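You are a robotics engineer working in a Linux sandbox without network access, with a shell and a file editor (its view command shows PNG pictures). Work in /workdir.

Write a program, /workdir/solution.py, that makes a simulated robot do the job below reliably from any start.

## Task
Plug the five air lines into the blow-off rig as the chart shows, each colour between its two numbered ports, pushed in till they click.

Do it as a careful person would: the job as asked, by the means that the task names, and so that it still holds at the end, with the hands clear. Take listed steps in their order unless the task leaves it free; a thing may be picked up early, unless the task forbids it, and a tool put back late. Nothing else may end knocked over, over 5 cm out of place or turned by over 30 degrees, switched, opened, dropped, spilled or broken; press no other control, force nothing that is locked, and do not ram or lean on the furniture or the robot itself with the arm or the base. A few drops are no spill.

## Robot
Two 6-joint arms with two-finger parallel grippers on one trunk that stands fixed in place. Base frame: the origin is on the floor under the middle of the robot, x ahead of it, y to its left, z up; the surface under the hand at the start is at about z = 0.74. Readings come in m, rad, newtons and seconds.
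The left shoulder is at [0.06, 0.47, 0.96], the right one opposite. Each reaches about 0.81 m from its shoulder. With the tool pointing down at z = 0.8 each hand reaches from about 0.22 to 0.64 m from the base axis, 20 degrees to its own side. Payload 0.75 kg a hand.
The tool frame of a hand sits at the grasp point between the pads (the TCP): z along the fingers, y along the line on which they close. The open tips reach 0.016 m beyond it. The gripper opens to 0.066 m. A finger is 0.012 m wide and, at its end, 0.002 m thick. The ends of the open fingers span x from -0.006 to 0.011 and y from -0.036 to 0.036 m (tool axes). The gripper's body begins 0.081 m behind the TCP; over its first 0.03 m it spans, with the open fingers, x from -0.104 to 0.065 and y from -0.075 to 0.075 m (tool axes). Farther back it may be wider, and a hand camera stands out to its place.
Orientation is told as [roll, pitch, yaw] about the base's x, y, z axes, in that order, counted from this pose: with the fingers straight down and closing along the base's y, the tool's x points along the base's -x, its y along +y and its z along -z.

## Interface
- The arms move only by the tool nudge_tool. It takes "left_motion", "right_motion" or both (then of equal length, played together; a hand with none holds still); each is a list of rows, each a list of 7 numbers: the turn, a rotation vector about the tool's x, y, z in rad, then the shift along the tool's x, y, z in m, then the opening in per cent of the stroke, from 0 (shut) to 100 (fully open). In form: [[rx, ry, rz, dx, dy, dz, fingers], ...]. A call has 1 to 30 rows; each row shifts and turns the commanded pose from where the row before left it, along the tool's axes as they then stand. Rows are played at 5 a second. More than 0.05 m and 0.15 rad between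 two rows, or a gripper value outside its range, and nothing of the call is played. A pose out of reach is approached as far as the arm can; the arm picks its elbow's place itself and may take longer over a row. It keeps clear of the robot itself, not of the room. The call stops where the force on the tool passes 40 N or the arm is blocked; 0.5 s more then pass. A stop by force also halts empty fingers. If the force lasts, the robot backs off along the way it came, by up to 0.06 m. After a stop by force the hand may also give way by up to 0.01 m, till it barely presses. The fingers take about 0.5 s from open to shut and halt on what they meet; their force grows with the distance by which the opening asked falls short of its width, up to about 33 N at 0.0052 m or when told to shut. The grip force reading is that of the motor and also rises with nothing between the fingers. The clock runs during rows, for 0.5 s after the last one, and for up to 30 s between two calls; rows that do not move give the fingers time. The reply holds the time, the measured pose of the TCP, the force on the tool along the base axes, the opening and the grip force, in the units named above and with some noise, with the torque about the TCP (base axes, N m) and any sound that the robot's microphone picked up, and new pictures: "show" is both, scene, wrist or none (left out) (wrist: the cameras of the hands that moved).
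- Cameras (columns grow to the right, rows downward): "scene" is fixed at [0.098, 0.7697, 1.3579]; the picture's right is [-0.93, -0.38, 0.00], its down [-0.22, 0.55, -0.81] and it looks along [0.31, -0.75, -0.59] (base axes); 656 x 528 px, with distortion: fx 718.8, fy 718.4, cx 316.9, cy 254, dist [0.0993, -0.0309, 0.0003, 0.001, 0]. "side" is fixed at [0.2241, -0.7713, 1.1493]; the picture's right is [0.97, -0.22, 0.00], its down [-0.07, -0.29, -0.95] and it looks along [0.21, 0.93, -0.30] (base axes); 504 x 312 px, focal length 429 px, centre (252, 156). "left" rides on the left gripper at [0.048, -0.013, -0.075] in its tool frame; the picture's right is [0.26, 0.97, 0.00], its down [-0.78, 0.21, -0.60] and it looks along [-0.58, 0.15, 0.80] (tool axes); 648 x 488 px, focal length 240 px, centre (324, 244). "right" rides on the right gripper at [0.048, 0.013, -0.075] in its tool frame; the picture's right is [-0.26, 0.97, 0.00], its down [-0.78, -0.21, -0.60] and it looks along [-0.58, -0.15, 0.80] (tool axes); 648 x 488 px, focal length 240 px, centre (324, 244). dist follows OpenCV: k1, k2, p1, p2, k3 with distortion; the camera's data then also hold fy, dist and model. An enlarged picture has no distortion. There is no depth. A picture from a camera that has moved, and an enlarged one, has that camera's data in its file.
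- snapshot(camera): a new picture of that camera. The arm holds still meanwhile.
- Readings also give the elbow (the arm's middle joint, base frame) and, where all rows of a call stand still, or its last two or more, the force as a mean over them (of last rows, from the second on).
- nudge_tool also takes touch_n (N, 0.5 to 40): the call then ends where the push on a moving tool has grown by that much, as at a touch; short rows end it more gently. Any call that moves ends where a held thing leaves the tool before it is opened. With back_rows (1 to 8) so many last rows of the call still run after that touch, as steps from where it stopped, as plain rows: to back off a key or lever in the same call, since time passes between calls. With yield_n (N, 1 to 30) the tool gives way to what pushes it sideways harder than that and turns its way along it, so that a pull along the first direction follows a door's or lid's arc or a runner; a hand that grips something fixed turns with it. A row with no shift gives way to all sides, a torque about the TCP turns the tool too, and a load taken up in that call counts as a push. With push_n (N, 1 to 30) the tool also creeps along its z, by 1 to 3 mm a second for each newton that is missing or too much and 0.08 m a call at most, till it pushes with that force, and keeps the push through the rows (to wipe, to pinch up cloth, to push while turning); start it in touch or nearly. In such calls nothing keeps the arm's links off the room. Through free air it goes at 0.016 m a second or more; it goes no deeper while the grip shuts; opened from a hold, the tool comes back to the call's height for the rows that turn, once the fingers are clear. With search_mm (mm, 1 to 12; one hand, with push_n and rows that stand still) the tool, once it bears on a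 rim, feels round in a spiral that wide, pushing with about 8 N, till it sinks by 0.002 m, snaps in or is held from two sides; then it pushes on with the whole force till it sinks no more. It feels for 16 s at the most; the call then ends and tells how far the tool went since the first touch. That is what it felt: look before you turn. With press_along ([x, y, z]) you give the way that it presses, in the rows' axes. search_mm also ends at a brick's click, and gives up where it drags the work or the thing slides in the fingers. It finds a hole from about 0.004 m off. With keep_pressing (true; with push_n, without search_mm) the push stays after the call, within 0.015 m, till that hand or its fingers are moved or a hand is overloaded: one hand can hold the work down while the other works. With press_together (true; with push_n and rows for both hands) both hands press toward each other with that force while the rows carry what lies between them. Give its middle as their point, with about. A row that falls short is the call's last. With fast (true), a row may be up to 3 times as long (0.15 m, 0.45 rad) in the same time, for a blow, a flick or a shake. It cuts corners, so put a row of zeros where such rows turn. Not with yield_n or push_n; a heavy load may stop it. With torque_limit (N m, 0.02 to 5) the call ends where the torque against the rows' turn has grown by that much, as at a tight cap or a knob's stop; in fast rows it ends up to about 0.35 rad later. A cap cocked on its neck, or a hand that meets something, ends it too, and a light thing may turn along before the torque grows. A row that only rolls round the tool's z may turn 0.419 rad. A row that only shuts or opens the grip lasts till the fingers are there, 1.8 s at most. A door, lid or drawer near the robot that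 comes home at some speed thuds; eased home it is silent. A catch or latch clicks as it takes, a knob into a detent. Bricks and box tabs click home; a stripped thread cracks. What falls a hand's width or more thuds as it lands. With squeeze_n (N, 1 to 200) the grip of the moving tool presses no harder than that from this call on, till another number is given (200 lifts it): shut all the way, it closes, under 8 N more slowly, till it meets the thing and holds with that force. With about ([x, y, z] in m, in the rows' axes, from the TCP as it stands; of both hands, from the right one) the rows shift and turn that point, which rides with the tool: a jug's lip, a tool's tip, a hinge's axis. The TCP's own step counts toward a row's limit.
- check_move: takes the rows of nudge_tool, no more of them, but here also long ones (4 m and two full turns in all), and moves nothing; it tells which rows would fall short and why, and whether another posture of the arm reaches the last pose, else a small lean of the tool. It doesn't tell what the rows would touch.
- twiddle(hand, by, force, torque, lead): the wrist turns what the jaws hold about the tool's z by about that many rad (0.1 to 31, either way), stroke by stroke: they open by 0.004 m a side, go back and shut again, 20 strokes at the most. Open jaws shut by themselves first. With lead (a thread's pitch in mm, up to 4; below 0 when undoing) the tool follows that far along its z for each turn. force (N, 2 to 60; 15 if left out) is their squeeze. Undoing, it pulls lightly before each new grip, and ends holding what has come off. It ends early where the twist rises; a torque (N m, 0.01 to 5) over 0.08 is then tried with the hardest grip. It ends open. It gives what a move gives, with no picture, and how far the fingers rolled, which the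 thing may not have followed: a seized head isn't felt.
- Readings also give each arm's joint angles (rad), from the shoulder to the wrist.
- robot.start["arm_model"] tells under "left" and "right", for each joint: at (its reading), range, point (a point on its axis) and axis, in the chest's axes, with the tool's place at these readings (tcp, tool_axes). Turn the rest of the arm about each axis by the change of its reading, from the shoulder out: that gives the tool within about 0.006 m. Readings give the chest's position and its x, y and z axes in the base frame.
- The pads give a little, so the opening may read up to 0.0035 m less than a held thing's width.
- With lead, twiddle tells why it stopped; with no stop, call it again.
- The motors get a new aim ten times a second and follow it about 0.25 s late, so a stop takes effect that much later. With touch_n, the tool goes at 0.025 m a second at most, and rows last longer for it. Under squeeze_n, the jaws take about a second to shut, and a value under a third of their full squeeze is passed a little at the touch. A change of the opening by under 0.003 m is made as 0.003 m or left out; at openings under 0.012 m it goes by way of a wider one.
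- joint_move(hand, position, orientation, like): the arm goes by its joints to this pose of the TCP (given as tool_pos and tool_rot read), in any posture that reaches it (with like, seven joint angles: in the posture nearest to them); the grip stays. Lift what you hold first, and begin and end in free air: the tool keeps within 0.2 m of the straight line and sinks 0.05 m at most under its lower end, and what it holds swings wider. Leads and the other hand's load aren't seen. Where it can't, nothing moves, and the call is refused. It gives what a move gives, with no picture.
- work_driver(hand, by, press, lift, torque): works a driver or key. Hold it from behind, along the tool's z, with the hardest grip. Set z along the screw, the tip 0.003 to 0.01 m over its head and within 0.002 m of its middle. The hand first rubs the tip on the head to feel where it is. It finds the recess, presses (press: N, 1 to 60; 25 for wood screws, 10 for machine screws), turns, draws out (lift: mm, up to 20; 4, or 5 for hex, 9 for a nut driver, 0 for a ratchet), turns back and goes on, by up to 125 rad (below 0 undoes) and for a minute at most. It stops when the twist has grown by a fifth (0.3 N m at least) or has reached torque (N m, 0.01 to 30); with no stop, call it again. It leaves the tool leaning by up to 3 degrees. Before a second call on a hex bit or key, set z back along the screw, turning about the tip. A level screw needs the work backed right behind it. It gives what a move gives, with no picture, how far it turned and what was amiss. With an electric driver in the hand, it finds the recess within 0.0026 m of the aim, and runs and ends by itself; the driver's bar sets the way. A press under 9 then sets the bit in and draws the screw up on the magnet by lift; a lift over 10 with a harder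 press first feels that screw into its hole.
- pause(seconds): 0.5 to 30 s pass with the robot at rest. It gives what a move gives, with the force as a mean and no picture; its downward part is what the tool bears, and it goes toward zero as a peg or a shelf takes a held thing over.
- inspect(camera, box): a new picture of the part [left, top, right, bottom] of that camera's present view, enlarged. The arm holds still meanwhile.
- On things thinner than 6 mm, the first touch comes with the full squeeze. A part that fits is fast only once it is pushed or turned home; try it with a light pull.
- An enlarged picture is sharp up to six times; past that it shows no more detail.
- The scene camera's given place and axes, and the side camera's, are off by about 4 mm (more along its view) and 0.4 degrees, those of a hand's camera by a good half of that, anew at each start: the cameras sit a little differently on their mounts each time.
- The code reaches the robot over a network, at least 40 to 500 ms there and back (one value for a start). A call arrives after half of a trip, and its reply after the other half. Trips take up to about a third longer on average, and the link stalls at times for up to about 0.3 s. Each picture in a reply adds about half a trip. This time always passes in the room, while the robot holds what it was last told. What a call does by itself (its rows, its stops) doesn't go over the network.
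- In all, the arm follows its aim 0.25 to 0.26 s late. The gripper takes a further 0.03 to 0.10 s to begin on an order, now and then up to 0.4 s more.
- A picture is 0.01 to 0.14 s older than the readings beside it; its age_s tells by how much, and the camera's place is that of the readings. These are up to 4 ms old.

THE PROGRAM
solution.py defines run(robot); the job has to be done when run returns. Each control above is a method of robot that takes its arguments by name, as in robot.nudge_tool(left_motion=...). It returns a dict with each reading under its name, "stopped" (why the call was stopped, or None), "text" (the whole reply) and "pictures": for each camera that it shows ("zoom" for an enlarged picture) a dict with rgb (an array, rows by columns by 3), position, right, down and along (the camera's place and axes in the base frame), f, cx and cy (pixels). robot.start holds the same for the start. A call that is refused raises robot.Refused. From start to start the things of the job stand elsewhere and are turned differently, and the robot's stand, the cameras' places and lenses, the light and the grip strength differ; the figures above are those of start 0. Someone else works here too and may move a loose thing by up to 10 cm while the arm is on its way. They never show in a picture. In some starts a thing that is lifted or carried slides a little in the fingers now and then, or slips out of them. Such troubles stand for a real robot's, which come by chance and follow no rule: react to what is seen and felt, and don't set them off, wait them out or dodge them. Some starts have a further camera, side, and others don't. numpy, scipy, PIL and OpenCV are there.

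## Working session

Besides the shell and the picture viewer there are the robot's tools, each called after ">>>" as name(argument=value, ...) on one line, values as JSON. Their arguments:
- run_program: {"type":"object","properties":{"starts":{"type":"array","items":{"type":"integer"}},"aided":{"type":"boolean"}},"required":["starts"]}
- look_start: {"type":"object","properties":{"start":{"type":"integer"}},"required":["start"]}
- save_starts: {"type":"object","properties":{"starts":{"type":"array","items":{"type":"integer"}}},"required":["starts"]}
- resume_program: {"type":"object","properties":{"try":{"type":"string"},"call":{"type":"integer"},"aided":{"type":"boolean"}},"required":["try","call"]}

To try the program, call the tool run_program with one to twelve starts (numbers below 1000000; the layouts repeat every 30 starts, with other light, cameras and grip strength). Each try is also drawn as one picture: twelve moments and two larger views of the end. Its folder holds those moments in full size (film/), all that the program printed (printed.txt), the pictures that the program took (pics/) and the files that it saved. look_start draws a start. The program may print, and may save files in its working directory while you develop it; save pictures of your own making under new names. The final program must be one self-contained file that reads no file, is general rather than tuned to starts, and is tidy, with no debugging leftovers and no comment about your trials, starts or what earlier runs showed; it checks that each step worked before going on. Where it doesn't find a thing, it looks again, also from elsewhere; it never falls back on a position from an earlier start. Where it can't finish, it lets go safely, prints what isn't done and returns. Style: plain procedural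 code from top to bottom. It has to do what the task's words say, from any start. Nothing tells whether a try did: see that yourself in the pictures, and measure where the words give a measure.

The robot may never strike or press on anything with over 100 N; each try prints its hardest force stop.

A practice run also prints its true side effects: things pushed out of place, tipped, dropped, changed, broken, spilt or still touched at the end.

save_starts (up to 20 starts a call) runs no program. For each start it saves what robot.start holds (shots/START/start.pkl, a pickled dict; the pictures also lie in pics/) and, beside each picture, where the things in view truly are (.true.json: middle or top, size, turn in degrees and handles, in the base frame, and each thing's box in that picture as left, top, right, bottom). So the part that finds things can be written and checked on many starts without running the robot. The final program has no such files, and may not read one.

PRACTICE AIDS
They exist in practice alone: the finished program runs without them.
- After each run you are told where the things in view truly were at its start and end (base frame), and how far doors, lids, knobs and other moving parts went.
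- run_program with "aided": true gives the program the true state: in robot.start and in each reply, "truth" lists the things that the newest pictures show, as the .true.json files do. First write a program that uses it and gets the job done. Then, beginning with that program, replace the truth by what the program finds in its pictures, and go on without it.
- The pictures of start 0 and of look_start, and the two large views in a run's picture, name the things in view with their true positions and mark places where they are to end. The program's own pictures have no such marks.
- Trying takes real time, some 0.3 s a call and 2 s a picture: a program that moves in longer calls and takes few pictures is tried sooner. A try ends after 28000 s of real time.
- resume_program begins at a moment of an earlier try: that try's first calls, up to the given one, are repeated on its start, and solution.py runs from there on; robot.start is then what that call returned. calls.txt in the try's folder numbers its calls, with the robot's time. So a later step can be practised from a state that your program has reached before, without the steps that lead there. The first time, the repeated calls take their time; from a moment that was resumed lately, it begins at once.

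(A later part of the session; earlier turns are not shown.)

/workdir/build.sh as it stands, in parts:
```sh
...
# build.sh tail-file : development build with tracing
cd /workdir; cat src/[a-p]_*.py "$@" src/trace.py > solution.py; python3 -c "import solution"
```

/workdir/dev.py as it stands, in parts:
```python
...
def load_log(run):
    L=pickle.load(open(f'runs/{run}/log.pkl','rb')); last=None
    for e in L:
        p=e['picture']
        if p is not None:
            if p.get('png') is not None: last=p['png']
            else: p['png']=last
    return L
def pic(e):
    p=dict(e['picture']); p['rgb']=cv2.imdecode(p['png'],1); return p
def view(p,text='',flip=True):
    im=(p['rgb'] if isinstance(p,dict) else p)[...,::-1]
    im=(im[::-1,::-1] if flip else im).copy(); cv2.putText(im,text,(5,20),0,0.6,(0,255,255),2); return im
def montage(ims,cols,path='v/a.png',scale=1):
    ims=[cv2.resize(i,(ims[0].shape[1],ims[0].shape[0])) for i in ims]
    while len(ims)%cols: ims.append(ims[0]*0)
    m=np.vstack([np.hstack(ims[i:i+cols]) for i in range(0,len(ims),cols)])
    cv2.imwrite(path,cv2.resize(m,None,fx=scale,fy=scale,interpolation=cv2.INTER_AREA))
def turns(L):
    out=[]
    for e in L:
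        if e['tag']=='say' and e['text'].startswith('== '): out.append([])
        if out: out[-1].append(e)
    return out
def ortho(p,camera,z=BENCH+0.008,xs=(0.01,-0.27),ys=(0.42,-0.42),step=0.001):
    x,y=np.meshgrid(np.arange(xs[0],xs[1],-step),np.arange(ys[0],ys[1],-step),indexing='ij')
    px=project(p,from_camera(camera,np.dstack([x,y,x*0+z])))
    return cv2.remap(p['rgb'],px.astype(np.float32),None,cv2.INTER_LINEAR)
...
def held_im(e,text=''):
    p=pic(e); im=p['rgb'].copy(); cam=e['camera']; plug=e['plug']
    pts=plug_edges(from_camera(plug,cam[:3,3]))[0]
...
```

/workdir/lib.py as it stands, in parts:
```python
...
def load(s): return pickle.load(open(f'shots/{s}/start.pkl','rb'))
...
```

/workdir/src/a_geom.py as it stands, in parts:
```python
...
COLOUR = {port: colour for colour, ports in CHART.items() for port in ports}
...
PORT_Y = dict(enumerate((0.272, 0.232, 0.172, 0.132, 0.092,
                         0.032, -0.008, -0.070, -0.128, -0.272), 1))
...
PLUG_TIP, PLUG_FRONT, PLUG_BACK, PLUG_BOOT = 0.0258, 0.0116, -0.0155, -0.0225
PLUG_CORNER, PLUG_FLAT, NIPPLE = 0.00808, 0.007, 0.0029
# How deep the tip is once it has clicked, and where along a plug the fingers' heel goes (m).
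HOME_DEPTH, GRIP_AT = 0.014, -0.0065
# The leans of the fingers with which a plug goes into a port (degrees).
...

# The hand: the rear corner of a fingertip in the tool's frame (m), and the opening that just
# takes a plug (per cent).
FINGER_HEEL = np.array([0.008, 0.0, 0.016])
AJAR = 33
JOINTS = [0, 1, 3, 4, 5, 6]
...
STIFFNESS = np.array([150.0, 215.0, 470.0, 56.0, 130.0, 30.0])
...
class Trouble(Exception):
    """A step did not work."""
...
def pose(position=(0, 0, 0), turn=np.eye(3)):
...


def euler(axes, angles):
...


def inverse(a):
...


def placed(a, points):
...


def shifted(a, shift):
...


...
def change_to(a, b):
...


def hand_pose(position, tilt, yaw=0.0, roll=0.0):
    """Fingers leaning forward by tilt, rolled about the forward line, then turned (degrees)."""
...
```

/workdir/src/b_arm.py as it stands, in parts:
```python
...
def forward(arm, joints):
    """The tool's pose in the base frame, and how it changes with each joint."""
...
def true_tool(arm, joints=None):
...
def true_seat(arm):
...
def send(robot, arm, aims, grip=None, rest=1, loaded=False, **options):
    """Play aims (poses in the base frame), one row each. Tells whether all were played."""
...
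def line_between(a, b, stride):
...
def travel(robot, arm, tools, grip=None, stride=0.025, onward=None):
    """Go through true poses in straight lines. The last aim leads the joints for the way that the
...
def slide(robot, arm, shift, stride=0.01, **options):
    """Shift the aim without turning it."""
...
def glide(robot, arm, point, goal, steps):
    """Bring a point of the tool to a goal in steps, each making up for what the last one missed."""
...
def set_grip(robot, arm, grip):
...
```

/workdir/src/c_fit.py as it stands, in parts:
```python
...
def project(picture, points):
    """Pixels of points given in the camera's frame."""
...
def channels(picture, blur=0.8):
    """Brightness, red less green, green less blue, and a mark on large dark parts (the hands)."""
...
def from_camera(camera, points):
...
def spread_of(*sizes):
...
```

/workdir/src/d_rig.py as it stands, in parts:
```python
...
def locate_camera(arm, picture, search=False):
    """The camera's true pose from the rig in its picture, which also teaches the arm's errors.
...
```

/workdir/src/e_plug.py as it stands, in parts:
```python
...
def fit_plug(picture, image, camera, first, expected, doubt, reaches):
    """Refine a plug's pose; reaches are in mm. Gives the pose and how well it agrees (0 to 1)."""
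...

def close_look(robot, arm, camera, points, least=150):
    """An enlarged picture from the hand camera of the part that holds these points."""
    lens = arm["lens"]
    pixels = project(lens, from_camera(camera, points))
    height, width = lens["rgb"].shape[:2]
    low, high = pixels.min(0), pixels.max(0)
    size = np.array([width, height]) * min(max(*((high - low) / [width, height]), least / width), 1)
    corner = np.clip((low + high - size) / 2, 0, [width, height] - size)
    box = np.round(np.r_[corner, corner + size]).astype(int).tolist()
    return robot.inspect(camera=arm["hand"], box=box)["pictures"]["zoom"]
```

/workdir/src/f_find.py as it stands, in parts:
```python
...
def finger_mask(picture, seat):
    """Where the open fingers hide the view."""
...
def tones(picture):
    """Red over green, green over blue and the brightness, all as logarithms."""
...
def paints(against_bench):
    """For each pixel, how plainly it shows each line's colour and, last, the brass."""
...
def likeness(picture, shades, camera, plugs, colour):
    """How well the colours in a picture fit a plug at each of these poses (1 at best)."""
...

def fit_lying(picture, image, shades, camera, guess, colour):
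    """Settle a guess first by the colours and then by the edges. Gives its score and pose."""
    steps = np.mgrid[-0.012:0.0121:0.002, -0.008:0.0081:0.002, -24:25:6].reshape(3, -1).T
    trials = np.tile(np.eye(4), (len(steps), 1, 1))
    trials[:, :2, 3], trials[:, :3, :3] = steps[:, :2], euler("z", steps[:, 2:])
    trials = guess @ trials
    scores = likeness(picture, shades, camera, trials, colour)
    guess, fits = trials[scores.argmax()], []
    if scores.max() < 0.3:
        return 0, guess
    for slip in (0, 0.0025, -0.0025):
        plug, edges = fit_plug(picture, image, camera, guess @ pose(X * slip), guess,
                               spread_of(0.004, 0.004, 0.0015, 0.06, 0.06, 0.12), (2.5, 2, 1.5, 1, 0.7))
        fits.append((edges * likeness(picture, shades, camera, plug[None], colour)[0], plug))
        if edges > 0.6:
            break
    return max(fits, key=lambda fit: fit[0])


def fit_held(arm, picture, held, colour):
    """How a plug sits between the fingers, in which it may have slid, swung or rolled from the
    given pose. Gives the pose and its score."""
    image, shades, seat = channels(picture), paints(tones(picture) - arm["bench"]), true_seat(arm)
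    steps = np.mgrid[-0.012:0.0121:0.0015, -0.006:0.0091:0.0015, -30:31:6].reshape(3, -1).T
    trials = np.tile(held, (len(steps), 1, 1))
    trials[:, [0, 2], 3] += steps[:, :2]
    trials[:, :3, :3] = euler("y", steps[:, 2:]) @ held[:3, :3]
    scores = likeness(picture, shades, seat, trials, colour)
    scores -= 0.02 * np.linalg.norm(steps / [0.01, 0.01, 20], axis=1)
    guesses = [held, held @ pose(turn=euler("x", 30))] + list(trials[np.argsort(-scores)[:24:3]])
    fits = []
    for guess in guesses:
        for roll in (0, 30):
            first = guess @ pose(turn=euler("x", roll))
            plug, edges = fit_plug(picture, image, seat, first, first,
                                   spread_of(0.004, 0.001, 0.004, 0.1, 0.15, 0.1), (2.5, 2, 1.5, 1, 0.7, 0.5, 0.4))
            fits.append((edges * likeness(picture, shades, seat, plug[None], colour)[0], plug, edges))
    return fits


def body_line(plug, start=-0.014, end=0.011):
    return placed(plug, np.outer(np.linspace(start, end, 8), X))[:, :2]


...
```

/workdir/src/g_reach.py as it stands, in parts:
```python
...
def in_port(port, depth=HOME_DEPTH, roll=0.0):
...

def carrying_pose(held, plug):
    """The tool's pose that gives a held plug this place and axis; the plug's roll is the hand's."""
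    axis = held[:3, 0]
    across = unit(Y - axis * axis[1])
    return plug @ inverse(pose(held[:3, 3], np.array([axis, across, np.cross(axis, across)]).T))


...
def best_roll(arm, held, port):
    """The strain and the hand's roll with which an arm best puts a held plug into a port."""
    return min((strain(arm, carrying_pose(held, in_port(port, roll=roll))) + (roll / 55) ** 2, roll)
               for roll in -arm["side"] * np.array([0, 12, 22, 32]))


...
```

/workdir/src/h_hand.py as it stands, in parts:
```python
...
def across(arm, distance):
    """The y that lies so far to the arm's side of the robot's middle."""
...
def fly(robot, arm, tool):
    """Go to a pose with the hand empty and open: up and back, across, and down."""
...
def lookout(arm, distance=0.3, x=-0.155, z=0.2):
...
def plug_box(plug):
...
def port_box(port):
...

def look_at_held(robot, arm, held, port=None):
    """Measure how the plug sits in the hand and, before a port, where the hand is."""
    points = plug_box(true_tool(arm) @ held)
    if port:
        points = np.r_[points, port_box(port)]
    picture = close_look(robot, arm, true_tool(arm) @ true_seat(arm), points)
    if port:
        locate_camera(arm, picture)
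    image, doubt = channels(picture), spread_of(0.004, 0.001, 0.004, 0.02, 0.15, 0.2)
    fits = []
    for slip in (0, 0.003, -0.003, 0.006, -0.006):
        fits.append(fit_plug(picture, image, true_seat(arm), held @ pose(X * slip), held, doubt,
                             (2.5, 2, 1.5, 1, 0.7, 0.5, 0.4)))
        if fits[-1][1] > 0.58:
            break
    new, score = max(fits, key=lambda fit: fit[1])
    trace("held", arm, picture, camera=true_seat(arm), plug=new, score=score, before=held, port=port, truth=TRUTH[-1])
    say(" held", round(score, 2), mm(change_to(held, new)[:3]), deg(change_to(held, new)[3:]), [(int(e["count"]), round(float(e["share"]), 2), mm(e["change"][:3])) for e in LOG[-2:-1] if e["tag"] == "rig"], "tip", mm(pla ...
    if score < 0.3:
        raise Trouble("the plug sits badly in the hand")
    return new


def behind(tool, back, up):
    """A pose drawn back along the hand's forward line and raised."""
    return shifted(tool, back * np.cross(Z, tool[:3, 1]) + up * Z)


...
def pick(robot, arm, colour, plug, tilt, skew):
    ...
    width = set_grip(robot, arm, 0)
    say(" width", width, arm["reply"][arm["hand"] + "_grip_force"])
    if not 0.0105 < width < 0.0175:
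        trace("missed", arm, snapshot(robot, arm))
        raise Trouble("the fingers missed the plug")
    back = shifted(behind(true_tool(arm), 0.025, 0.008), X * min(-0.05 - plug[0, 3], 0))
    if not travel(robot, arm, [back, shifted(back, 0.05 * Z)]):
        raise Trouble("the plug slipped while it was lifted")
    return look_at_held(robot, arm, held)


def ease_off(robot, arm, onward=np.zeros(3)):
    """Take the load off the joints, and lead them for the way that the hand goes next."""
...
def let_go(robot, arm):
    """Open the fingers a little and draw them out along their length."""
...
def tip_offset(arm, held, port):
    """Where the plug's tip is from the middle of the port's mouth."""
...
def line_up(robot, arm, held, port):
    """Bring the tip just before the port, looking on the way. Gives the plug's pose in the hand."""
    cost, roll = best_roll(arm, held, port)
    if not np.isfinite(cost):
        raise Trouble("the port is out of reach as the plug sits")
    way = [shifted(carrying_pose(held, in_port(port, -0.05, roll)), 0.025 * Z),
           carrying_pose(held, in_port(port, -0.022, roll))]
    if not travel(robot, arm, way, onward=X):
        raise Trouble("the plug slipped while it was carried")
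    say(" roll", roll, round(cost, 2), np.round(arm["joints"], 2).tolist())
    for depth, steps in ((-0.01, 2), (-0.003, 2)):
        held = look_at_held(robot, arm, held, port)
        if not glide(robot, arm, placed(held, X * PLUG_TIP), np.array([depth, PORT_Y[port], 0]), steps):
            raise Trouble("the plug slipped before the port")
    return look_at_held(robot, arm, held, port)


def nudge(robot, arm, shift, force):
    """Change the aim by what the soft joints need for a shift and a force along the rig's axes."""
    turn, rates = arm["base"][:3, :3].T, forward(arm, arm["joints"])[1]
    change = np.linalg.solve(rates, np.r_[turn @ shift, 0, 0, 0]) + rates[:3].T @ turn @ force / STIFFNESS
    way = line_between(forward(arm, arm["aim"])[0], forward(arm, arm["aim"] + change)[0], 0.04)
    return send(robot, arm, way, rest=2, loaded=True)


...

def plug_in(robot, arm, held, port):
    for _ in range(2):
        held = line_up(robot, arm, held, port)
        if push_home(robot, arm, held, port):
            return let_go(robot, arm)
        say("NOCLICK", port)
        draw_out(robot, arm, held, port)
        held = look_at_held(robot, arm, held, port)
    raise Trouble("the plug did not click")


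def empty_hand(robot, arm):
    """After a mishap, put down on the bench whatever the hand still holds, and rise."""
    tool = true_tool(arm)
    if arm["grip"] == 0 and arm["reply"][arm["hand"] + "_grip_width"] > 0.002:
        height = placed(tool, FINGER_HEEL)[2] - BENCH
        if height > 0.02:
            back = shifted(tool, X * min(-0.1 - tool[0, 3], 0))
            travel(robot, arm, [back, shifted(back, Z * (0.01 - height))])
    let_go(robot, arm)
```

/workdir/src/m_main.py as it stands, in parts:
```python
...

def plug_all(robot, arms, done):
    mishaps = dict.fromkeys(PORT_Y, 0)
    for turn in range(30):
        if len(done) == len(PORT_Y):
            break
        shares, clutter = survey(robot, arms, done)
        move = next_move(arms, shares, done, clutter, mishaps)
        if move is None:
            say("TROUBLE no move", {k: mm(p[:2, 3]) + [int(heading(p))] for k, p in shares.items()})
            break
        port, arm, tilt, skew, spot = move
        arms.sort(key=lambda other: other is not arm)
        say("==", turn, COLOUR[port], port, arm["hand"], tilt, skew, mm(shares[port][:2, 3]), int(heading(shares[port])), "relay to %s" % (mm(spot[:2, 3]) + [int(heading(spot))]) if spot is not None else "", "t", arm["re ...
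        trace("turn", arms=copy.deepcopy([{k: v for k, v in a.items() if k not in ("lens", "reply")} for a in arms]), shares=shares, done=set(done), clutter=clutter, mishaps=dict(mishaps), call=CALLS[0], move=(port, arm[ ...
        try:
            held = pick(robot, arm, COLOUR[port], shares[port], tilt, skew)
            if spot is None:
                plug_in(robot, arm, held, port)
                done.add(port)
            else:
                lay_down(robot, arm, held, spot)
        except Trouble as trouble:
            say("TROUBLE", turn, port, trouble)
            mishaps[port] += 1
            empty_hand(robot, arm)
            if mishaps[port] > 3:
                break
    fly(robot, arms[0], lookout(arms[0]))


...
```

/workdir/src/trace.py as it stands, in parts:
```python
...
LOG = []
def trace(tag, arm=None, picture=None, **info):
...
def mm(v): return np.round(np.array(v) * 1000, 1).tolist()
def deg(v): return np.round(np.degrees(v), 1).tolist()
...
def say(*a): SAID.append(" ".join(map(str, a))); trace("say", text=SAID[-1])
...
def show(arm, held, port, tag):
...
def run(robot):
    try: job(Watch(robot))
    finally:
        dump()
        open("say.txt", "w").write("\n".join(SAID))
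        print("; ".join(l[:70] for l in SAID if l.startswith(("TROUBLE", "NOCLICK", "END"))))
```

View /workdir/v/a.png

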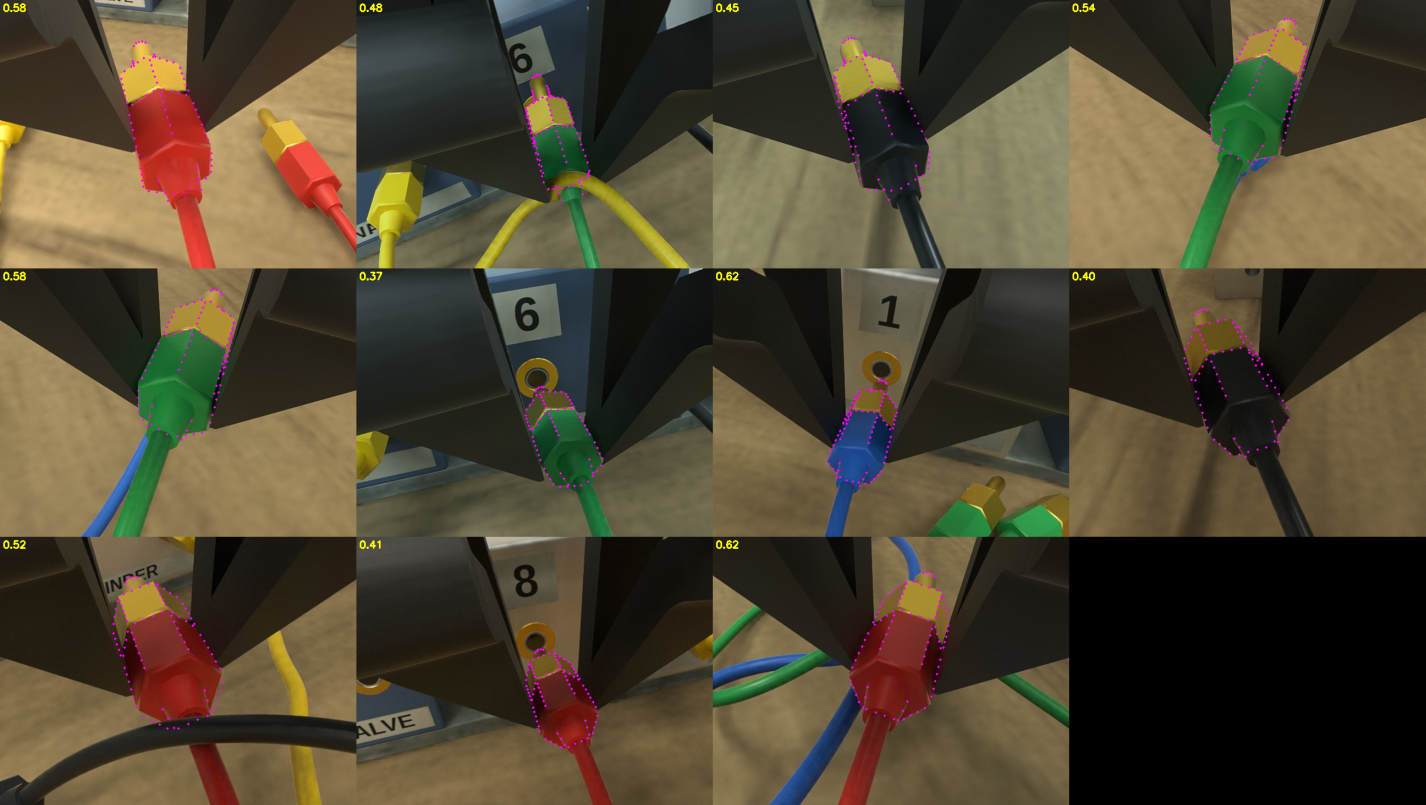

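```bash
cd /workdir; python3 - <<'E'
p='src/f_find.py'; s=open(p).read()
a=s.index('    guesses = [held, held @'); b=s.index('def body_line(')
s=s[:a]+'''    guesses = [guess @ pose(turn=euler("x", roll))
               for guess in [held, *trials[np.argsort(-scores)[:9:3]]] for roll in (0, 20, -20)]
    return best_fit(picture, image, shades, seat, guesses, colour,
                    spread_of(0.004, 0.001, 0.004, 0.1, 0.15, 0.1))


def fit_in_port(arm, picture, camera, port):
    """How deep a plug of the right colour is in a port, and its score."""
    image, shades = channels(picture), paints(tones(picture) - arm["bench"])
    trials = np.array([pose([0, PORT_Y[port], 0], euler("y", -droop)) @ pose(X * (depth - PLUG_TIP))
                       for depth in np.arange(0.002, 0.0151, 0.001) for droop in (0, 2, 4)])
    scores = likeness(picture, shades, camera, trials, COLOUR[port])
    guesses = [guess @ pose(turn=euler("x", roll))
               for guess in [in_port(port), *trials[np.argsort(-scores)[:9:3]]] for roll in (0, 20, -20)]
    score, plug = best_fit(picture, image, shades, camera, guesses, COLOUR[port],
                           spread_of(0.003, 0.0005, 0.0005, 0.15, 0.02, 0.02))
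    return score, placed(plug, X * PLUG_TIP)[0]


'''+s[b:]
s=s.replace('''def fit_lying(''','''def best_fit(picture, image, shades, camera, guesses, colour, doubt):
    """The score and the pose of the guess that settles best on the edges and colours."""
    fits = []
    for guess in guesses:
        plug, edges = fit_plug(picture, image, camera, guess, guess, doubt, (2.5, 2, 1.5, 1, 0.7, 0.5, 0.4))
        fits.append((edges * likeness(picture, shades, camera, plug[None], colour)[0], plug))
    return max(fits, key=lambda fit: fit[0])


def fit_lying(''')
s=s.replace('''given pose. Gives the pose and its score."""''','''given pose. Gives the score and the pose."""''')
s=s.replace('''"""How deep a plug of the right colour is in a port, and its score."""''','''"""The score of a plug of the right colour in a port, and how deep it is."""''')
open(p,'w').write(s)

p='src/a_geom.py'; s=open(p).read()
s=s.replace('''# How deep the tip is once it has clicked, and where along a plug the fingers' heel goes (m).
HOME_DEPTH, GRIP_AT = 0.014, -0.0065''','''# How deep the tip is when it meets the port's catch and once it has clicked, and where along a
# plug the fingers' heel goes (m).
CATCH_DEPTH, HOME_DEPTH, GRIP_AT = 0.008, 0.014, -0.0065''')
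s=s.replace('''# The hand: the rear corner of a fingertip in the tool's frame (m), and the opening that just
# takes a plug (per cent).
FINGER_HEEL = np.array([0.008, 0.0, 0.016])
AJAR = 33''','''# The hand: the rear and front corners of a fingertip in the tool's frame (m), and the openings
# that just take a plug and just take its boot (per cent).
FINGER_HEEL, FINGER_TOE = np.array([0.008, 0.0, 0.016]), np.array([-0.003, 0.0, 0.016])
AJAR, ASTRIDE = 33, 14''')
open(p,'w').write(s)

p='src/g_reach.py'; s=open(p).read()
s=s.replace('''def carrying_pose(''','''def pushing_hold(tilt):
    """A plug's pose against the hand whose fingers stand astride its boot, behind its hexagon."""
    tool = hand_pose([0, 0, 0], tilt)
    return inverse(shifted(tool, [PLUG_BACK, 0, -0.0035] - placed(tool, FINGER_TOE)))


def carrying_pose(''')
s=s.replace('''carrying_pose(held, in_port(port, roll=roll))) + (roll / 55) ** 2, roll)''','''carrying_pose(held, in_port(port, CATCH_DEPTH, roll))) + (roll / 55) ** 2, roll)''')
open(p,'w').write(s)

p='src/h_hand.py'; s=open(p).read()
a=s.index('def look_at_held'); b=s.index('def behind(')
s=s[:a]+'''def look_at_held(robot, arm, colour, held, port=None):
    """Measure how the plug sits in the hand and, before a port, where the hand is."""
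    points = plug_box(true_tool(arm) @ held)
    if port:
        points = np.r_[points, port_box(port)]
    picture = close_look(robot, arm, points)
    if port:
        locate_camera(arm, picture)
    score, new = fit_held(arm, picture, held, colour)
    trace("held", arm, picture, camera=true_seat(arm), plug=new, score=score, before=held, port=port, colour=colour)
    say(" held", round(score, 2), mm(change_to(held, new)[:3]), deg(change_to(held, new)[3:]), [(int(e["count"]), round(float(e["share"]), 2), mm(e["change"][:3])) for e in LOG[-2:-1] if e["tag"] == "rig"], "tip", mm(placed(true_tool(arm) @ new, X * PLUG_TIP) - [0, PORT_Y.get(port, 0), 0]), deg((true_tool(arm) @ new)[1:3, 0]))
    if score < 0.22:
        raise Trouble("the plug sits badly in the hand")
    return new


def look_at_port(robot, arm, port):
    """How deep the right plug is in a port; None if it is not there."""
    picture = close_look(robot, arm, np.r_[plug_box(in_port(port, CATCH_DEPTH)), port_box(port)])
    camera = locate_camera(arm, picture)[0]
    score, depth = fit_in_port(arm, picture, camera, port)
    trace("port", arm, picture, camera=camera, score=score, depth=depth, port=port)
    say(" port", port, round(score, 2), mm(depth))
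    return depth if score > 0.12 else None


'''+s[b:]
s=s.replace('return look_at_held(robot, arm, held)','return look_at_held(robot, arm, colour, held)')
s=s.replace('look_at_held(robot, arm, held, port)','look_at_held(robot, arm, COLOUR[port], held, port)')
a=s.index('def nudge('); b=s.index('def empty_hand(')
s=s[:a]+'''def press(robot, arm, held, port, force):
    """Push harder by so many newtons, and steer the plug back on the port's axis. The soft joints
    need their aims changed by the shift and by what the force bends them."""
    aside = tip_offset(arm, held, port) * [0, 1, 1]
    turn, rates = arm["base"][:3, :3].T, forward(arm, arm["joints"])[1]
    shift, force = turn @ (0.0003 * force * X - 0.7 * aside), turn @ (force * X - 800 * aside)
    change = np.linalg.solve(rates, np.r_[shift, 0, 0, 0]) + rates[:3].T @ force / STIFFNESS
    way = line_between(forward(arm, arm["aim"])[0], forward(arm, arm["aim"] + change)[0], 0.04)
    return send(robot, arm, way, rest=2, loaded=True)


def feed_in(robot, arm, held, port):
    """Feed a held plug into its port as far as the catch, and leave it there."""
    for _ in range(2):
        held = line_up(robot, arm, held, port)
        show(arm, held, port, "start")
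        for depth in (0.001, 0.004):
            slide(robot, arm, (X * depth - tip_offset(arm, held, port)) * [1, 0.7, 0.7], loaded=True, rest=2)
            show(arm, held, port, "in")
        for _ in range(5):
            moving = press(robot, arm, held, port, 2.5)
            show(arm, held, port, "feed")
            if not moving or tip_offset(arm, held, port)[0] > CATCH_DEPTH - 0.0005:
                break
        if tip_offset(arm, held, port)[0] > 0.005:
            return let_go(robot, arm)
        say("NOENTRY", port)
        ease_off(robot, arm, -X)
        glide(robot, arm, placed(held, X * PLUG_TIP), np.array([-0.012, PORT_Y[port], 0]), 5)
        held = look_at_held(robot, arm, COLOUR[port], held, port)
    raise Trouble("the plug did not go into its port")


def get_behind(robot, arm, held, port):
    """Bring the open fingers down astride the hose of the plug in a port. Gives the plug's depth,
    or None if it is not there."""
    roll = best_roll(arm, held, port)[1]
    way = [shifted(carrying_pose(held, in_port(port, -0.028, roll)), 0.025 * Z),
           shifted(carrying_pose(held, in_port(port, -0.01, roll)), 0.002 * Z)]
    if not travel(robot, arm, way, AJAR + 10, onward=X):
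        raise Trouble("the hand was stopped behind the plug")
    show(arm, held, port, "back")
    depth = look_at_port(robot, arm, port)
    if depth is not None and depth < HOME_DEPTH - 0.002:
        glide(robot, arm, placed(held, X * PLUG_TIP), np.array([0.001, PORT_Y[port], 0]), 3)
        show(arm, held, port, "near")
    return depth


def push_home(robot, arm, port):
    """Push on the back of the plug's hexagon, harder and harder, till it clicks. Held in the grip
    it would bind in the port or slide. Tells whether the plug is still in the port."""
    held = pushing_hold(22)
    for step in (3, 4, 7, 9):
        depth = get_behind(robot, arm, held, port)
        if depth is None or depth > HOME_DEPTH - 0.002:
            let_go(robot, arm)
            return depth is not None
        if np.linalg.norm(tip_offset(arm, held, port)[1:]) < 0.003:
            set_grip(robot, arm, ASTRIDE)
            glide(robot, arm, placed(held, X * PLUG_TIP), np.array([CATCH_DEPTH - 0.001, PORT_Y[port], 0]), 2)
            show(arm, held, port, "touch")
            for _ in range(28 // step):
                moving = press(robot, arm, held, port, step)
                show(arm, held, port, "push%d" % (step * (_ + 1)))
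                if "snap" in arm["reply"]["text"]:
                    let_go(robot, arm)
                    return True
                if not moving or tip_offset(arm, held, port)[0] > HOME_DEPTH + 0.004:
                    break
        say("NOCLICK", port)
        let_go(robot, arm)
    return True


'''+s[b:]
open(p,'w').write(s)

p='src/e_plug.py'; s=open(p).read()
s=s.replace('def close_look(robot, arm, camera, points, least=150):','def close_look(robot, arm, points, least=150):').replace('project(lens, from_camera(camera, points))','project(lens, from_camera(true_tool(arm) @ true_seat(arm), points))')
open(p,'w').write(s)

p='src/m_main.py'; s=open(p).read()
s=s.replace('''                plug_in(robot, arm, held, port)
                done.add(port)
''','''                feed_in(robot, arm, held, port)
                done.add(port)
                if not push_home(robot, arm, port):
                    done.remove(port)
                    raise Trouble("the plug did not stay in its port")
''')
s=s.replace('''    plug_all(robot, arms, done)
''','''    plug_all(robot, arms, done)
    for arm in arms:
        for distance in (0.06, 0.26):
            fly(robot, arm, lookout(arm, distance, -0.1, 0.11))
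            for port in PORT_Y:
                if abs(PORT_Y[port] - across(arm, distance)) < 0.13: look_at_port(robot, arm, port)
        fly(robot, arm, lookout(arm))
''')
open(p,'w').write(s)
p='src/trace.py'; s=open(p).read()
s=s.replace('("TROUBLE", "NOCLICK", "END")','("TROUBLE", "NOCLICK", "NOENTRY", "END")')
open(p,'w').write(s)
E
./build.sh; cat > t35.py <<'E'
from dev import *
cases=pickle.load(open('held.pkl','rb')); D=[]
for e in cases:
    sc,new=fit_held(e['arm'],pic(e),e['before'],e['colour'])
    if e['score']>0.5: D.append(np.r_[from_camera(e['plug'],placed(new,X*PLUG_TIP))*1000-[25.8,0,0],sc])
D=np.array(D); print(np.percentile(D,[0,5,50,95,100],axis=0).round(2))
E
python3 t35.py
```

```text
[[-1.9  -0.41 -0.7   0.33]
 [-0.19 -0.07 -0.11  0.42]
 [ 0.    0.    0.    0.54]
 [ 0.23  0.07  0.12  0.65]
 [ 1.26  0.95  1.84  0.69]]
```

>>> run_program(starts=[0,6,18])

```text
start 0: the program ran to its end; ended at 1453 s after 884 calls; force stops 2, the hardest at 40 N; side effects: none; picture: runs/023_start0/film.png
truly, at the start (base frame, m): green air line middle [0.302, 0.312, 0.743]; green air plug middle [0.425, 0.311, 0.747], turned 78.0 degrees; green air plug middle [0.415, 0.264, 0.747], turned 78.0 degrees; blue air line middle [0.321, 0.208, 0.743]; blue air plug middle [0.444, 0.201, 0.747], turned 76.0 degrees; blue air plug middle [0.432, 0.155, 0.747], turned 76.0 degrees; yellow air line middle [0.342, 0.015, 0.743]; yellow air plug middle [0.428, 0.103, 0.747], turned 129.0 degrees; yellow air plug middle [0.453, 0.063, 0.747], turned 125.0 degrees; red air line middle [0.348, -0.113, 0.743]; red air plug middle [0.429, -0.02, 0.747], turned 124.0 degrees; red air plug middle [0.459, -0.059, 0.747], turned 127.0 degrees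; black air line middle [0.305, -0.088, 0.745]; black air plug middle [0.422, -0.127, 0.747], turned 61.0 degrees; black air plug middle [0.398, -0.169, 0.747], turned 59.0 degrees; bored steel block middle [0.342, -0.335, 0.758], turned -87.0 degrees
truly, at the end (base frame, m): green air line middle [0.437, 0.224, 0.768]; green air plug middle [0.531, 0.29, 0.78], turned 90.0 degrees; green air plug middle [0.531, 0.09, 0.78], turned 89.0 degrees; blue air line middle [0.414, 0.274, 0.76]; blue air plug middle [0.531, 0.33, 0.78], turned 90.0 degrees; blue air plug middle [0.532, 0.23, 0.78], turned 90.0 degrees; yellow air line middle [0.428, 0.047, 0.765]; yellow air plug middle [0.531, 0.15, 0.78], turned 90.0 degrees; yellow air plug middle [0.531, -0.07, 0.78], turned 90.0 degrees; red air line middle [0.425, 0.084, 0.764]; red air plug middle [0.531, 0.19, 0.78], turned 90.0 degrees; red air plug middle [0.531, -0.012, 0.78], turned 89.0 degrees; black air line middle [0.433, -0.082, 0.759]; black air plug middle [0.531, 0.05, 0.78], turned 91.0 degrees; black air plug middle [0.531, -0.214, 0.78], turned 89.0 degrees; bored steel block middle [0.342, -0.335, 0.758], turned -87.0 degrees
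TROUBLE 3 3 the plug sits badly in the hand; NOCLICK 4; NOCLICK 8; END [] t 1439.2

start 6: the program ran to its end; ended at 1287 s after 751 calls; force stops 0; side effects: none; picture: runs/023_start6/film.png
truly, at the start (base frame, m): green air line middle [0.393, 0.127, 0.743]; green air plug middle [0.504, 0.181, 0.747], turned 105.0 degrees; green air plug middle [0.516, 0.135, 0.747], turned 105.0 degrees; blue air line middle [0.379, 0.067, 0.743]; blue air plug middle [0.501, 0.083, 0.747], turned 87.0 degrees; blue air plug middle [0.498, 0.035, 0.747], turned 86.0 degrees; yellow air line middle [0.394, -0.083, 0.743]; yellow air plug middle [0.499, -0.019, 0.747], turned 110.0 degrees; yellow air plug middle [0.516, -0.064, 0.747], turned 110.0 degrees; red air line middle [0.351, -0.179, 0.743]; red air plug middle [0.461, -0.123, 0.747], turned 107.0 degrees; red air plug middle [0.474, -0.169, 0.747], turned 103.0 degrees; black air line middle [0.329, -0.242, 0.744]; black air plug middle [0.448, -0.272, 0.747], turned 65.0 degrees; black air plug middle [0.428, -0.316, 0.747], turned 64.0 degrees; bored steel block middle [0.342, -0.435, 0.758], turned -87.0 degrees
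truly, at the end (base frame, m): green air line middle [0.435, 0.102, 0.756]; green air plug middle [0.52, 0.222, 0.748], turned 119.0 degrees; green air plug middle [0.524, -0.008, 0.779], turned 83.0 degrees; blue air line middle [0.455, 0.115, 0.771]; blue air plug middle [0.531, 0.23, 0.78], turned 91.0 degrees; blue air plug middle [0.531, 0.13, 0.78], turned 90.0 degrees; yellow air line middle [0.421, -0.048, 0.757]; yellow air plug middle [0.524, 0.051, 0.779], turned 87.0 degrees; yellow air plug middle [0.525, -0.169, 0.78], turned 88.0 degrees; red air line middle [0.423, -0.023, 0.765]; red air plug middle [0.531, 0.09, 0.78], turned 90.0 degrees; red air plug middle [0.531, -0.112, 0.78], turned 90.0 degrees; black air line middle [0.429, -0.182, 0.762]; black air plug middle [0.524, -0.051, 0.779], turned 94.0 degrees; black air plug middle [0.531, -0.313, 0.78], turned 89.0 degrees; bored steel block middle [0.342, -0.435, 0.758], turned -87.0 degrees
TROUBLE 5 6 the plug did not stay in its port; TROUBLE 11 7 the plug did not stay in its port; TROUBLE no move {2: [-22.8, 264.8, 28]}; END [2, 6, 7] t 1276.9

start 18: the program ran to its end; ended at 917 s after 600 calls; force stops 1, the hardest at 40 N; side effects: none; picture: runs/023_start18/film.png
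truly, at the start (base frame, m): green air line middle [0.275, 0.185, 0.743]; green air plug middle [0.396, 0.158, 0.747], turned 66.0 degrees; green air plug middle [0.376, 0.114, 0.747], turned 66.0 degrees; blue air line middle [0.283, 0.034, 0.743]; blue air plug middle [0.413, 0.035, 0.747], turned 85.0 degrees; blue air plug middle [0.392, -0.003, 0.747], turned 85.0 degrees; yellow air line middle [0.321, -0.052, 0.743]; yellow air plug middle [0.442, -0.077, 0.747], turned 66.0 degrees; yellow air plug middle [0.422, -0.12, 0.747], turned 65.0 degrees; red air line middle [0.273, -0.15, 0.743]; red air plug middle [0.388, -0.195, 0.747], turned 58.0 degrees; red air plug middle [0.363, -0.236, 0.747], turned 58.0 degrees; black air line middle [0.3, -0.287, 0.743]; black air plug middle [0.423, -0.292, 0.747], turned 77.0 degrees; black air plug middle [0.412, -0.338, 0.747], turned 77.0 degrees; bored steel block middle [0.382, -0.495, 0.758], turned -174.0 degrees
truly, at the end (base frame, m): green air line middle [0.373, 0.038, 0.759]; green air plug middle [0.481, 0.14, 0.78], turned 90.0 degrees; green air plug middle [0.481, -0.06, 0.78], turned 92.0 degrees; blue air line middle [0.361, 0.079, 0.751]; blue air plug middle [0.47, 0.05, 0.747], turned 61.0 degrees; blue air plug middle [0.481, 0.08, 0.78], turned 90.0 degrees; yellow air line middle [0.372, -0.11, 0.757]; yellow air plug middle [0.474, -0.001, 0.779], turned 93.0 degrees; yellow air plug middle [0.481, -0.22, 0.78], turned 89.0 degrees; red air line middle [0.375, -0.077, 0.77]; red air plug middle [0.425, -0.052, 0.77], turned -51.0 degrees; red air plug middle [0.478, -0.162, 0.78], turned 89.0 degrees; black air line middle [0.397, -0.2, 0.77]; black air plug middle [0.48, -0.1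, 0.78], turned 89.0 degrees; black air plug middle [0.48, -0.363, 0.78], turned 88.0 degrees; bored steel block middle [0.292, -0.485, 0.758], turned -87.0 degrees
TROUBLE 9 4 the plug sits badly in the hand; TROUBLE 10 4 the plug slipped while it was carried; TROUBLE 11 4 the fingers missed the plug; TROUBLE 12 4 the plug is not where it was seen; END [1, 4] t 905.9
```

```bash
cd /workdir; cat > summ.py <<'E'
import sys,re
for r in sys.argv[1:]:
    t=open(f'/workdir/runs/{r}/say.txt').read(); print(r)
    for b in t.split('\n== ')[1:]:
        L=b.split('\n'); h=L[0].split(); out=' '.join(h[:5])[:24]+(' relay' if 'relay' in L[0] else '')
        prev=None
        for l in L[1:]:
            w=l.split()
            if not w: continue
            if w[0]=='port': out+=' P%s:%s/%s'%(w[1],w[2],w[3])
            elif w[0]=='feed': prev='f'+w[1][1:-1]
            elif w[0].startswith('push'):
                if 'snap' in l: out+=' +'+w[0][4:]
                last=w[0][4:]+'@'+w[1][1:-1]
            elif w[0]=='NOCLICK': out+=' NO('+globals().get('last','')+')'
            elif w[0] in('STOP','NOENTRY'): out+=' '+w[0]
            elif w[0]=='TROUBLE': out+=' !'+' '.join(w[3:])[:30]
            elif w[0]=='look': out+=' L'
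            elif w[0]=='back' and prev: out+=' '+prev; prev=None
        print('  ',out)
E
python3 summ.py 023_start0 023_start6 023_start18
```

```text
023_start0
   0 green 6 left 20 f7.9 P6:0.4/5.0 +18
   1 green 2 left 20 f8.5 P2:0.2/8.6 +18
   2 blue 1 left 20 f7.9 P1:0.17/10.8 +18 L
   3 blue 3 left 20 !the plug sits badly in the han
   4 black 7 right 20 f7.7 P7:0.13/9.8 +18
   5 black 10 right 20 f7.9 P10:0.31/8.7 +21
   6 yellow 5 left 20 f7.7 P5:0.47/6.4 +15 L L L L L
   7 blue 3 left 20 f7.9 P3:0.31/4.7 +18
   8 red 4 right 20 relay
   9 red 4 left 20 f7.6 P4:0.4/5.7 STOP NO(21@10.5) P4:0.39/7.5 +20
   10 yellow 9 left 20 relay
   11 yellow 9 left 20 relay
   12 yellow 9 left 20 relay
   13 yellow 9 left 20 relay
   14 yellow 9 left 20 relay
   15 yellow 9 left 20 relay
   16 yellow 9 left 20 relay
   17 yellow 9 left 20 relay
   18 yellow 9 right 20 f7.9 P9:0.48/7.3 +18
   19 red 8 right 40 relay
   20 red 8 right 25 f8.6 P8:0.47/7.7 STOP NO(18@8.0) P8:0.52/6.4 +16 P7:-0.0/4.3 P8:0.45/13.7 P9:0.42/13.9 P10:0.42/13.9 P4:0.41/14.1 P5:0.08/2.1 P6:0.42/13.0 P7:0.31/13.0 P8:0.32/13.8 P1:0.32/13.7 P2:0.52/14.0 P3:0.48/13.9 P4:0.3/14.0 P5:0.0/15.7
023_start6
   0 blue 1 left 20 f8.7 P1:0.23/8.3 +18 L
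   1 green 6 left 30 relay L
   2 blue 3 left 25 f9.0 P3:0.38/5.6 +21 L
   3 yellow 5 right 30 relay
   4 yellow 5 left 25 f7.6 P5:0.22/16.7 L
   5 green 6 left 25 f7.8 P6:0.11/11.5 !the plug did not stay in its p L L L L L
   6 red 4 right 20 relay L L L L L
   7 red 4 right 20 relay L L L L L
   8 red 4 left 25 f8.3 P4:0.24/9.3 +21 L L L L L
   9 red 8 right 25 f8.7 P8:0.42/5.8 +18 L L L L L
   10 yellow 9 right 25 f7.9 P9:0.24/12.5 L L L L L
   11 black 7 right 20 f8.6 P7:0.11/4.5 !the plug did not stay in its p L L L L L
   12 black 10 right 20 f7.6 P10:0.19/7.4 +18 L L L L L !{2: [-22.8, 264.8, 28]} P5:0.0/17.0 P6:0.52/5.7 P7:0.32/7.3 P8:0.51/14.0 P9:0.41/8.1 P9:0.01/14.2 P10:0.4/13.8 P2:0.0/15.7 P3:0.28/14.3 P4:0.52/13.3 P5:0.54/6.7 P6:0.35/7.1 P7:-0.0/14.0 P1:0.52/13.1 P2:0.0/14.7
023_start18
   0 blue 3 left 25 f9.2 P3:0.33/6.4 +18
   1 green 6 left 20 relay
   2 yellow 5 right 20 f8.0 P5:0.19/16.3 L
   3 green 6 right 25 f8.5 P6:0.3/8.0 +15 L
   4 green 2 left 20 f8.7 P2:0.43/6.0 +18
   5 black 10 right 15 f7.6 P10:0.4/5.7 +27 L
   6 yellow 9 right 20 f8.6 P9:0.47/8.7 +15 L
   7 black 7 right 15 f8.2 P7:0.18/9.6 +18 L
   8 red 8 right 20 f8.5 P8:0.43/5.9 +18 L
   9 red 4 right 30 !the plug sits badly in the han L
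   10 red 4 right 30 STOP !the plug slipped while it was 
   11 red 4 right 25 !the fingers missed the plug L L L L
   12 red 4 right 30 relay !the plug is not where it was s P4:0.0/13.9 P5:0.51/6.7 P6:0.41/12.9 P7:0.4/12.4 P8:0.32/10.8 P8:0.0/13.7 P9:0.57/13.5 P10:-0.0/1.3 P1:0.0/15.3 P2:0.15/14.8 P3:0.48/13.4 P4:-0.0/14.2 P5:0.57/5.4 P6:-0.0/14.0 P1:-0.01/14.7 P2:0.0/14.3
```

```bash
cd /workdir; cat >> dev.py <<'E'
def turn_views(run,which,tags=('lying','held','missed','port')):
    T=turns(load_log(run)); ims=[]
    for k in which:
        for e in T[k]:
            if e['tag'] in tags:
                ims.append(held_im(e,'%d held %.2f'%(k,e['score'])) if e['tag']=='held' else view(pic(e),'%d %s'%(k,e['tag'])))
    return ims
def top(run,k,scale=1):
    """mosaic from above of the survey before turn k"""
    L=load_log(run); n=-1; S=[]
    for e in L:
        if e['tag']=='survey': S.append(e)
        if e['tag']=='say' and e['text'].startswith('== '):
            n+=1
            if n==k: break
            S=[]
    acc=0; w=0
    for e in S[:3]:
        p=pic(e); m=(~finger_mask(p,true_seat(e['arm']))).astype(np.float32)
        o=ortho(p,e['camera']).astype(np.float32); mm_=ortho(dict(p,rgb=m),e['camera'])
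        y=np.arange(0.42,-0.42,-0.001)[:o.shape[1]]; wt=(mm_>0.99)*np.exp(-np.abs(y-e['camera'][1,3])/0.012)[None]
        acc=acc+o*wt[...,None]; w=w+wt
    return view((acc/(w[...,None]+1e-30)).astype(np.uint8),'%s turn %d'%(run,k),flip=False)
E
python3 -c "
from dev import *
montage([top('023_start18',k) for k in (0,1,3,8,9,10,11,12)],2,scale=0.9)
montage(turn_views('023_start18',(9,10,11)),4,'v/b.png',0.55)"; awk '/^== 9 /,/^== 13/' runs/023_start18/say.txt | grep -v "^look\| port" | cut -c1-150
```

```text
== 9 red 4 right 30 0 [-100.6, -102.0] -43  t 716.8 call 481
 lying 0.23 [0.4, 0.2, -0.1] [0.2, -2.8, 0.3]
 over [0.6, -0.4, 17.4]
 at grasp [-0.0, 0.6, -0.2] [0.3, -0.9, -0.1] [-3.8, -10.7, 7.1]
 width 0.0149 28.4
 held 0.21 [-1.6, -0.1, 1.2] [-1.5, 0.3, 0.9] [] tip [-97.7, -105.5, 21.9] [-39.3, 0.1]
TROUBLE 9 4 the plug sits badly in the hand
== 10 red 4 right 30 0 [-88.4, -75.2] -47  t 761.0 call 508
 lying 0.39 [0.4, -1.1, -0.8] [-2.4, 1.0, -2.5]
 over [1.3, 0.1, 17.7]
 at grasp [2.6, -1.2, -0.3] [0.4, -1.5, -0.1] [16.5, 8.8, 5.6]
 width 0.0152 28.7
 held 0.39 [-5.2, 0.2, 1.2] [-0.0, -0.2, -1.0] [] tip [-77.3, -85.9, 20.3] [-43.3, 1.2]
  STOP nudge_tool stopped in row 10 (right hand): the force on the tool passed its limit at 40 N (the readings are from after the stop); the commanded
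TROUBLE 10 4 the plug slipped while it was carried
== 11 red 4 right 25 0 [-57.3, 73.8] 54  t 809.9 call 532
 lying 0.18 [6.6, -6.9, 0.5] [-0.7, 2.7, 0.5]
 over [-0.0, 0.6, 17.7]
 at grasp [0.1, 0.8, 0.4] [1.4, -1.4, 0.6] [5.1, 6.1, 8.7]
 width 0.0093 29.1
TROUBLE 11 4 the fingers missed the plug
== 12 red 4 right 30 -22 [-47.3, 40.2] 58 relay to [-130.0, 128.0, 0] t 884.2 call 572
TROUBLE 12 4 the plug is not where it was seen
END [1, 4] t 905.9
```

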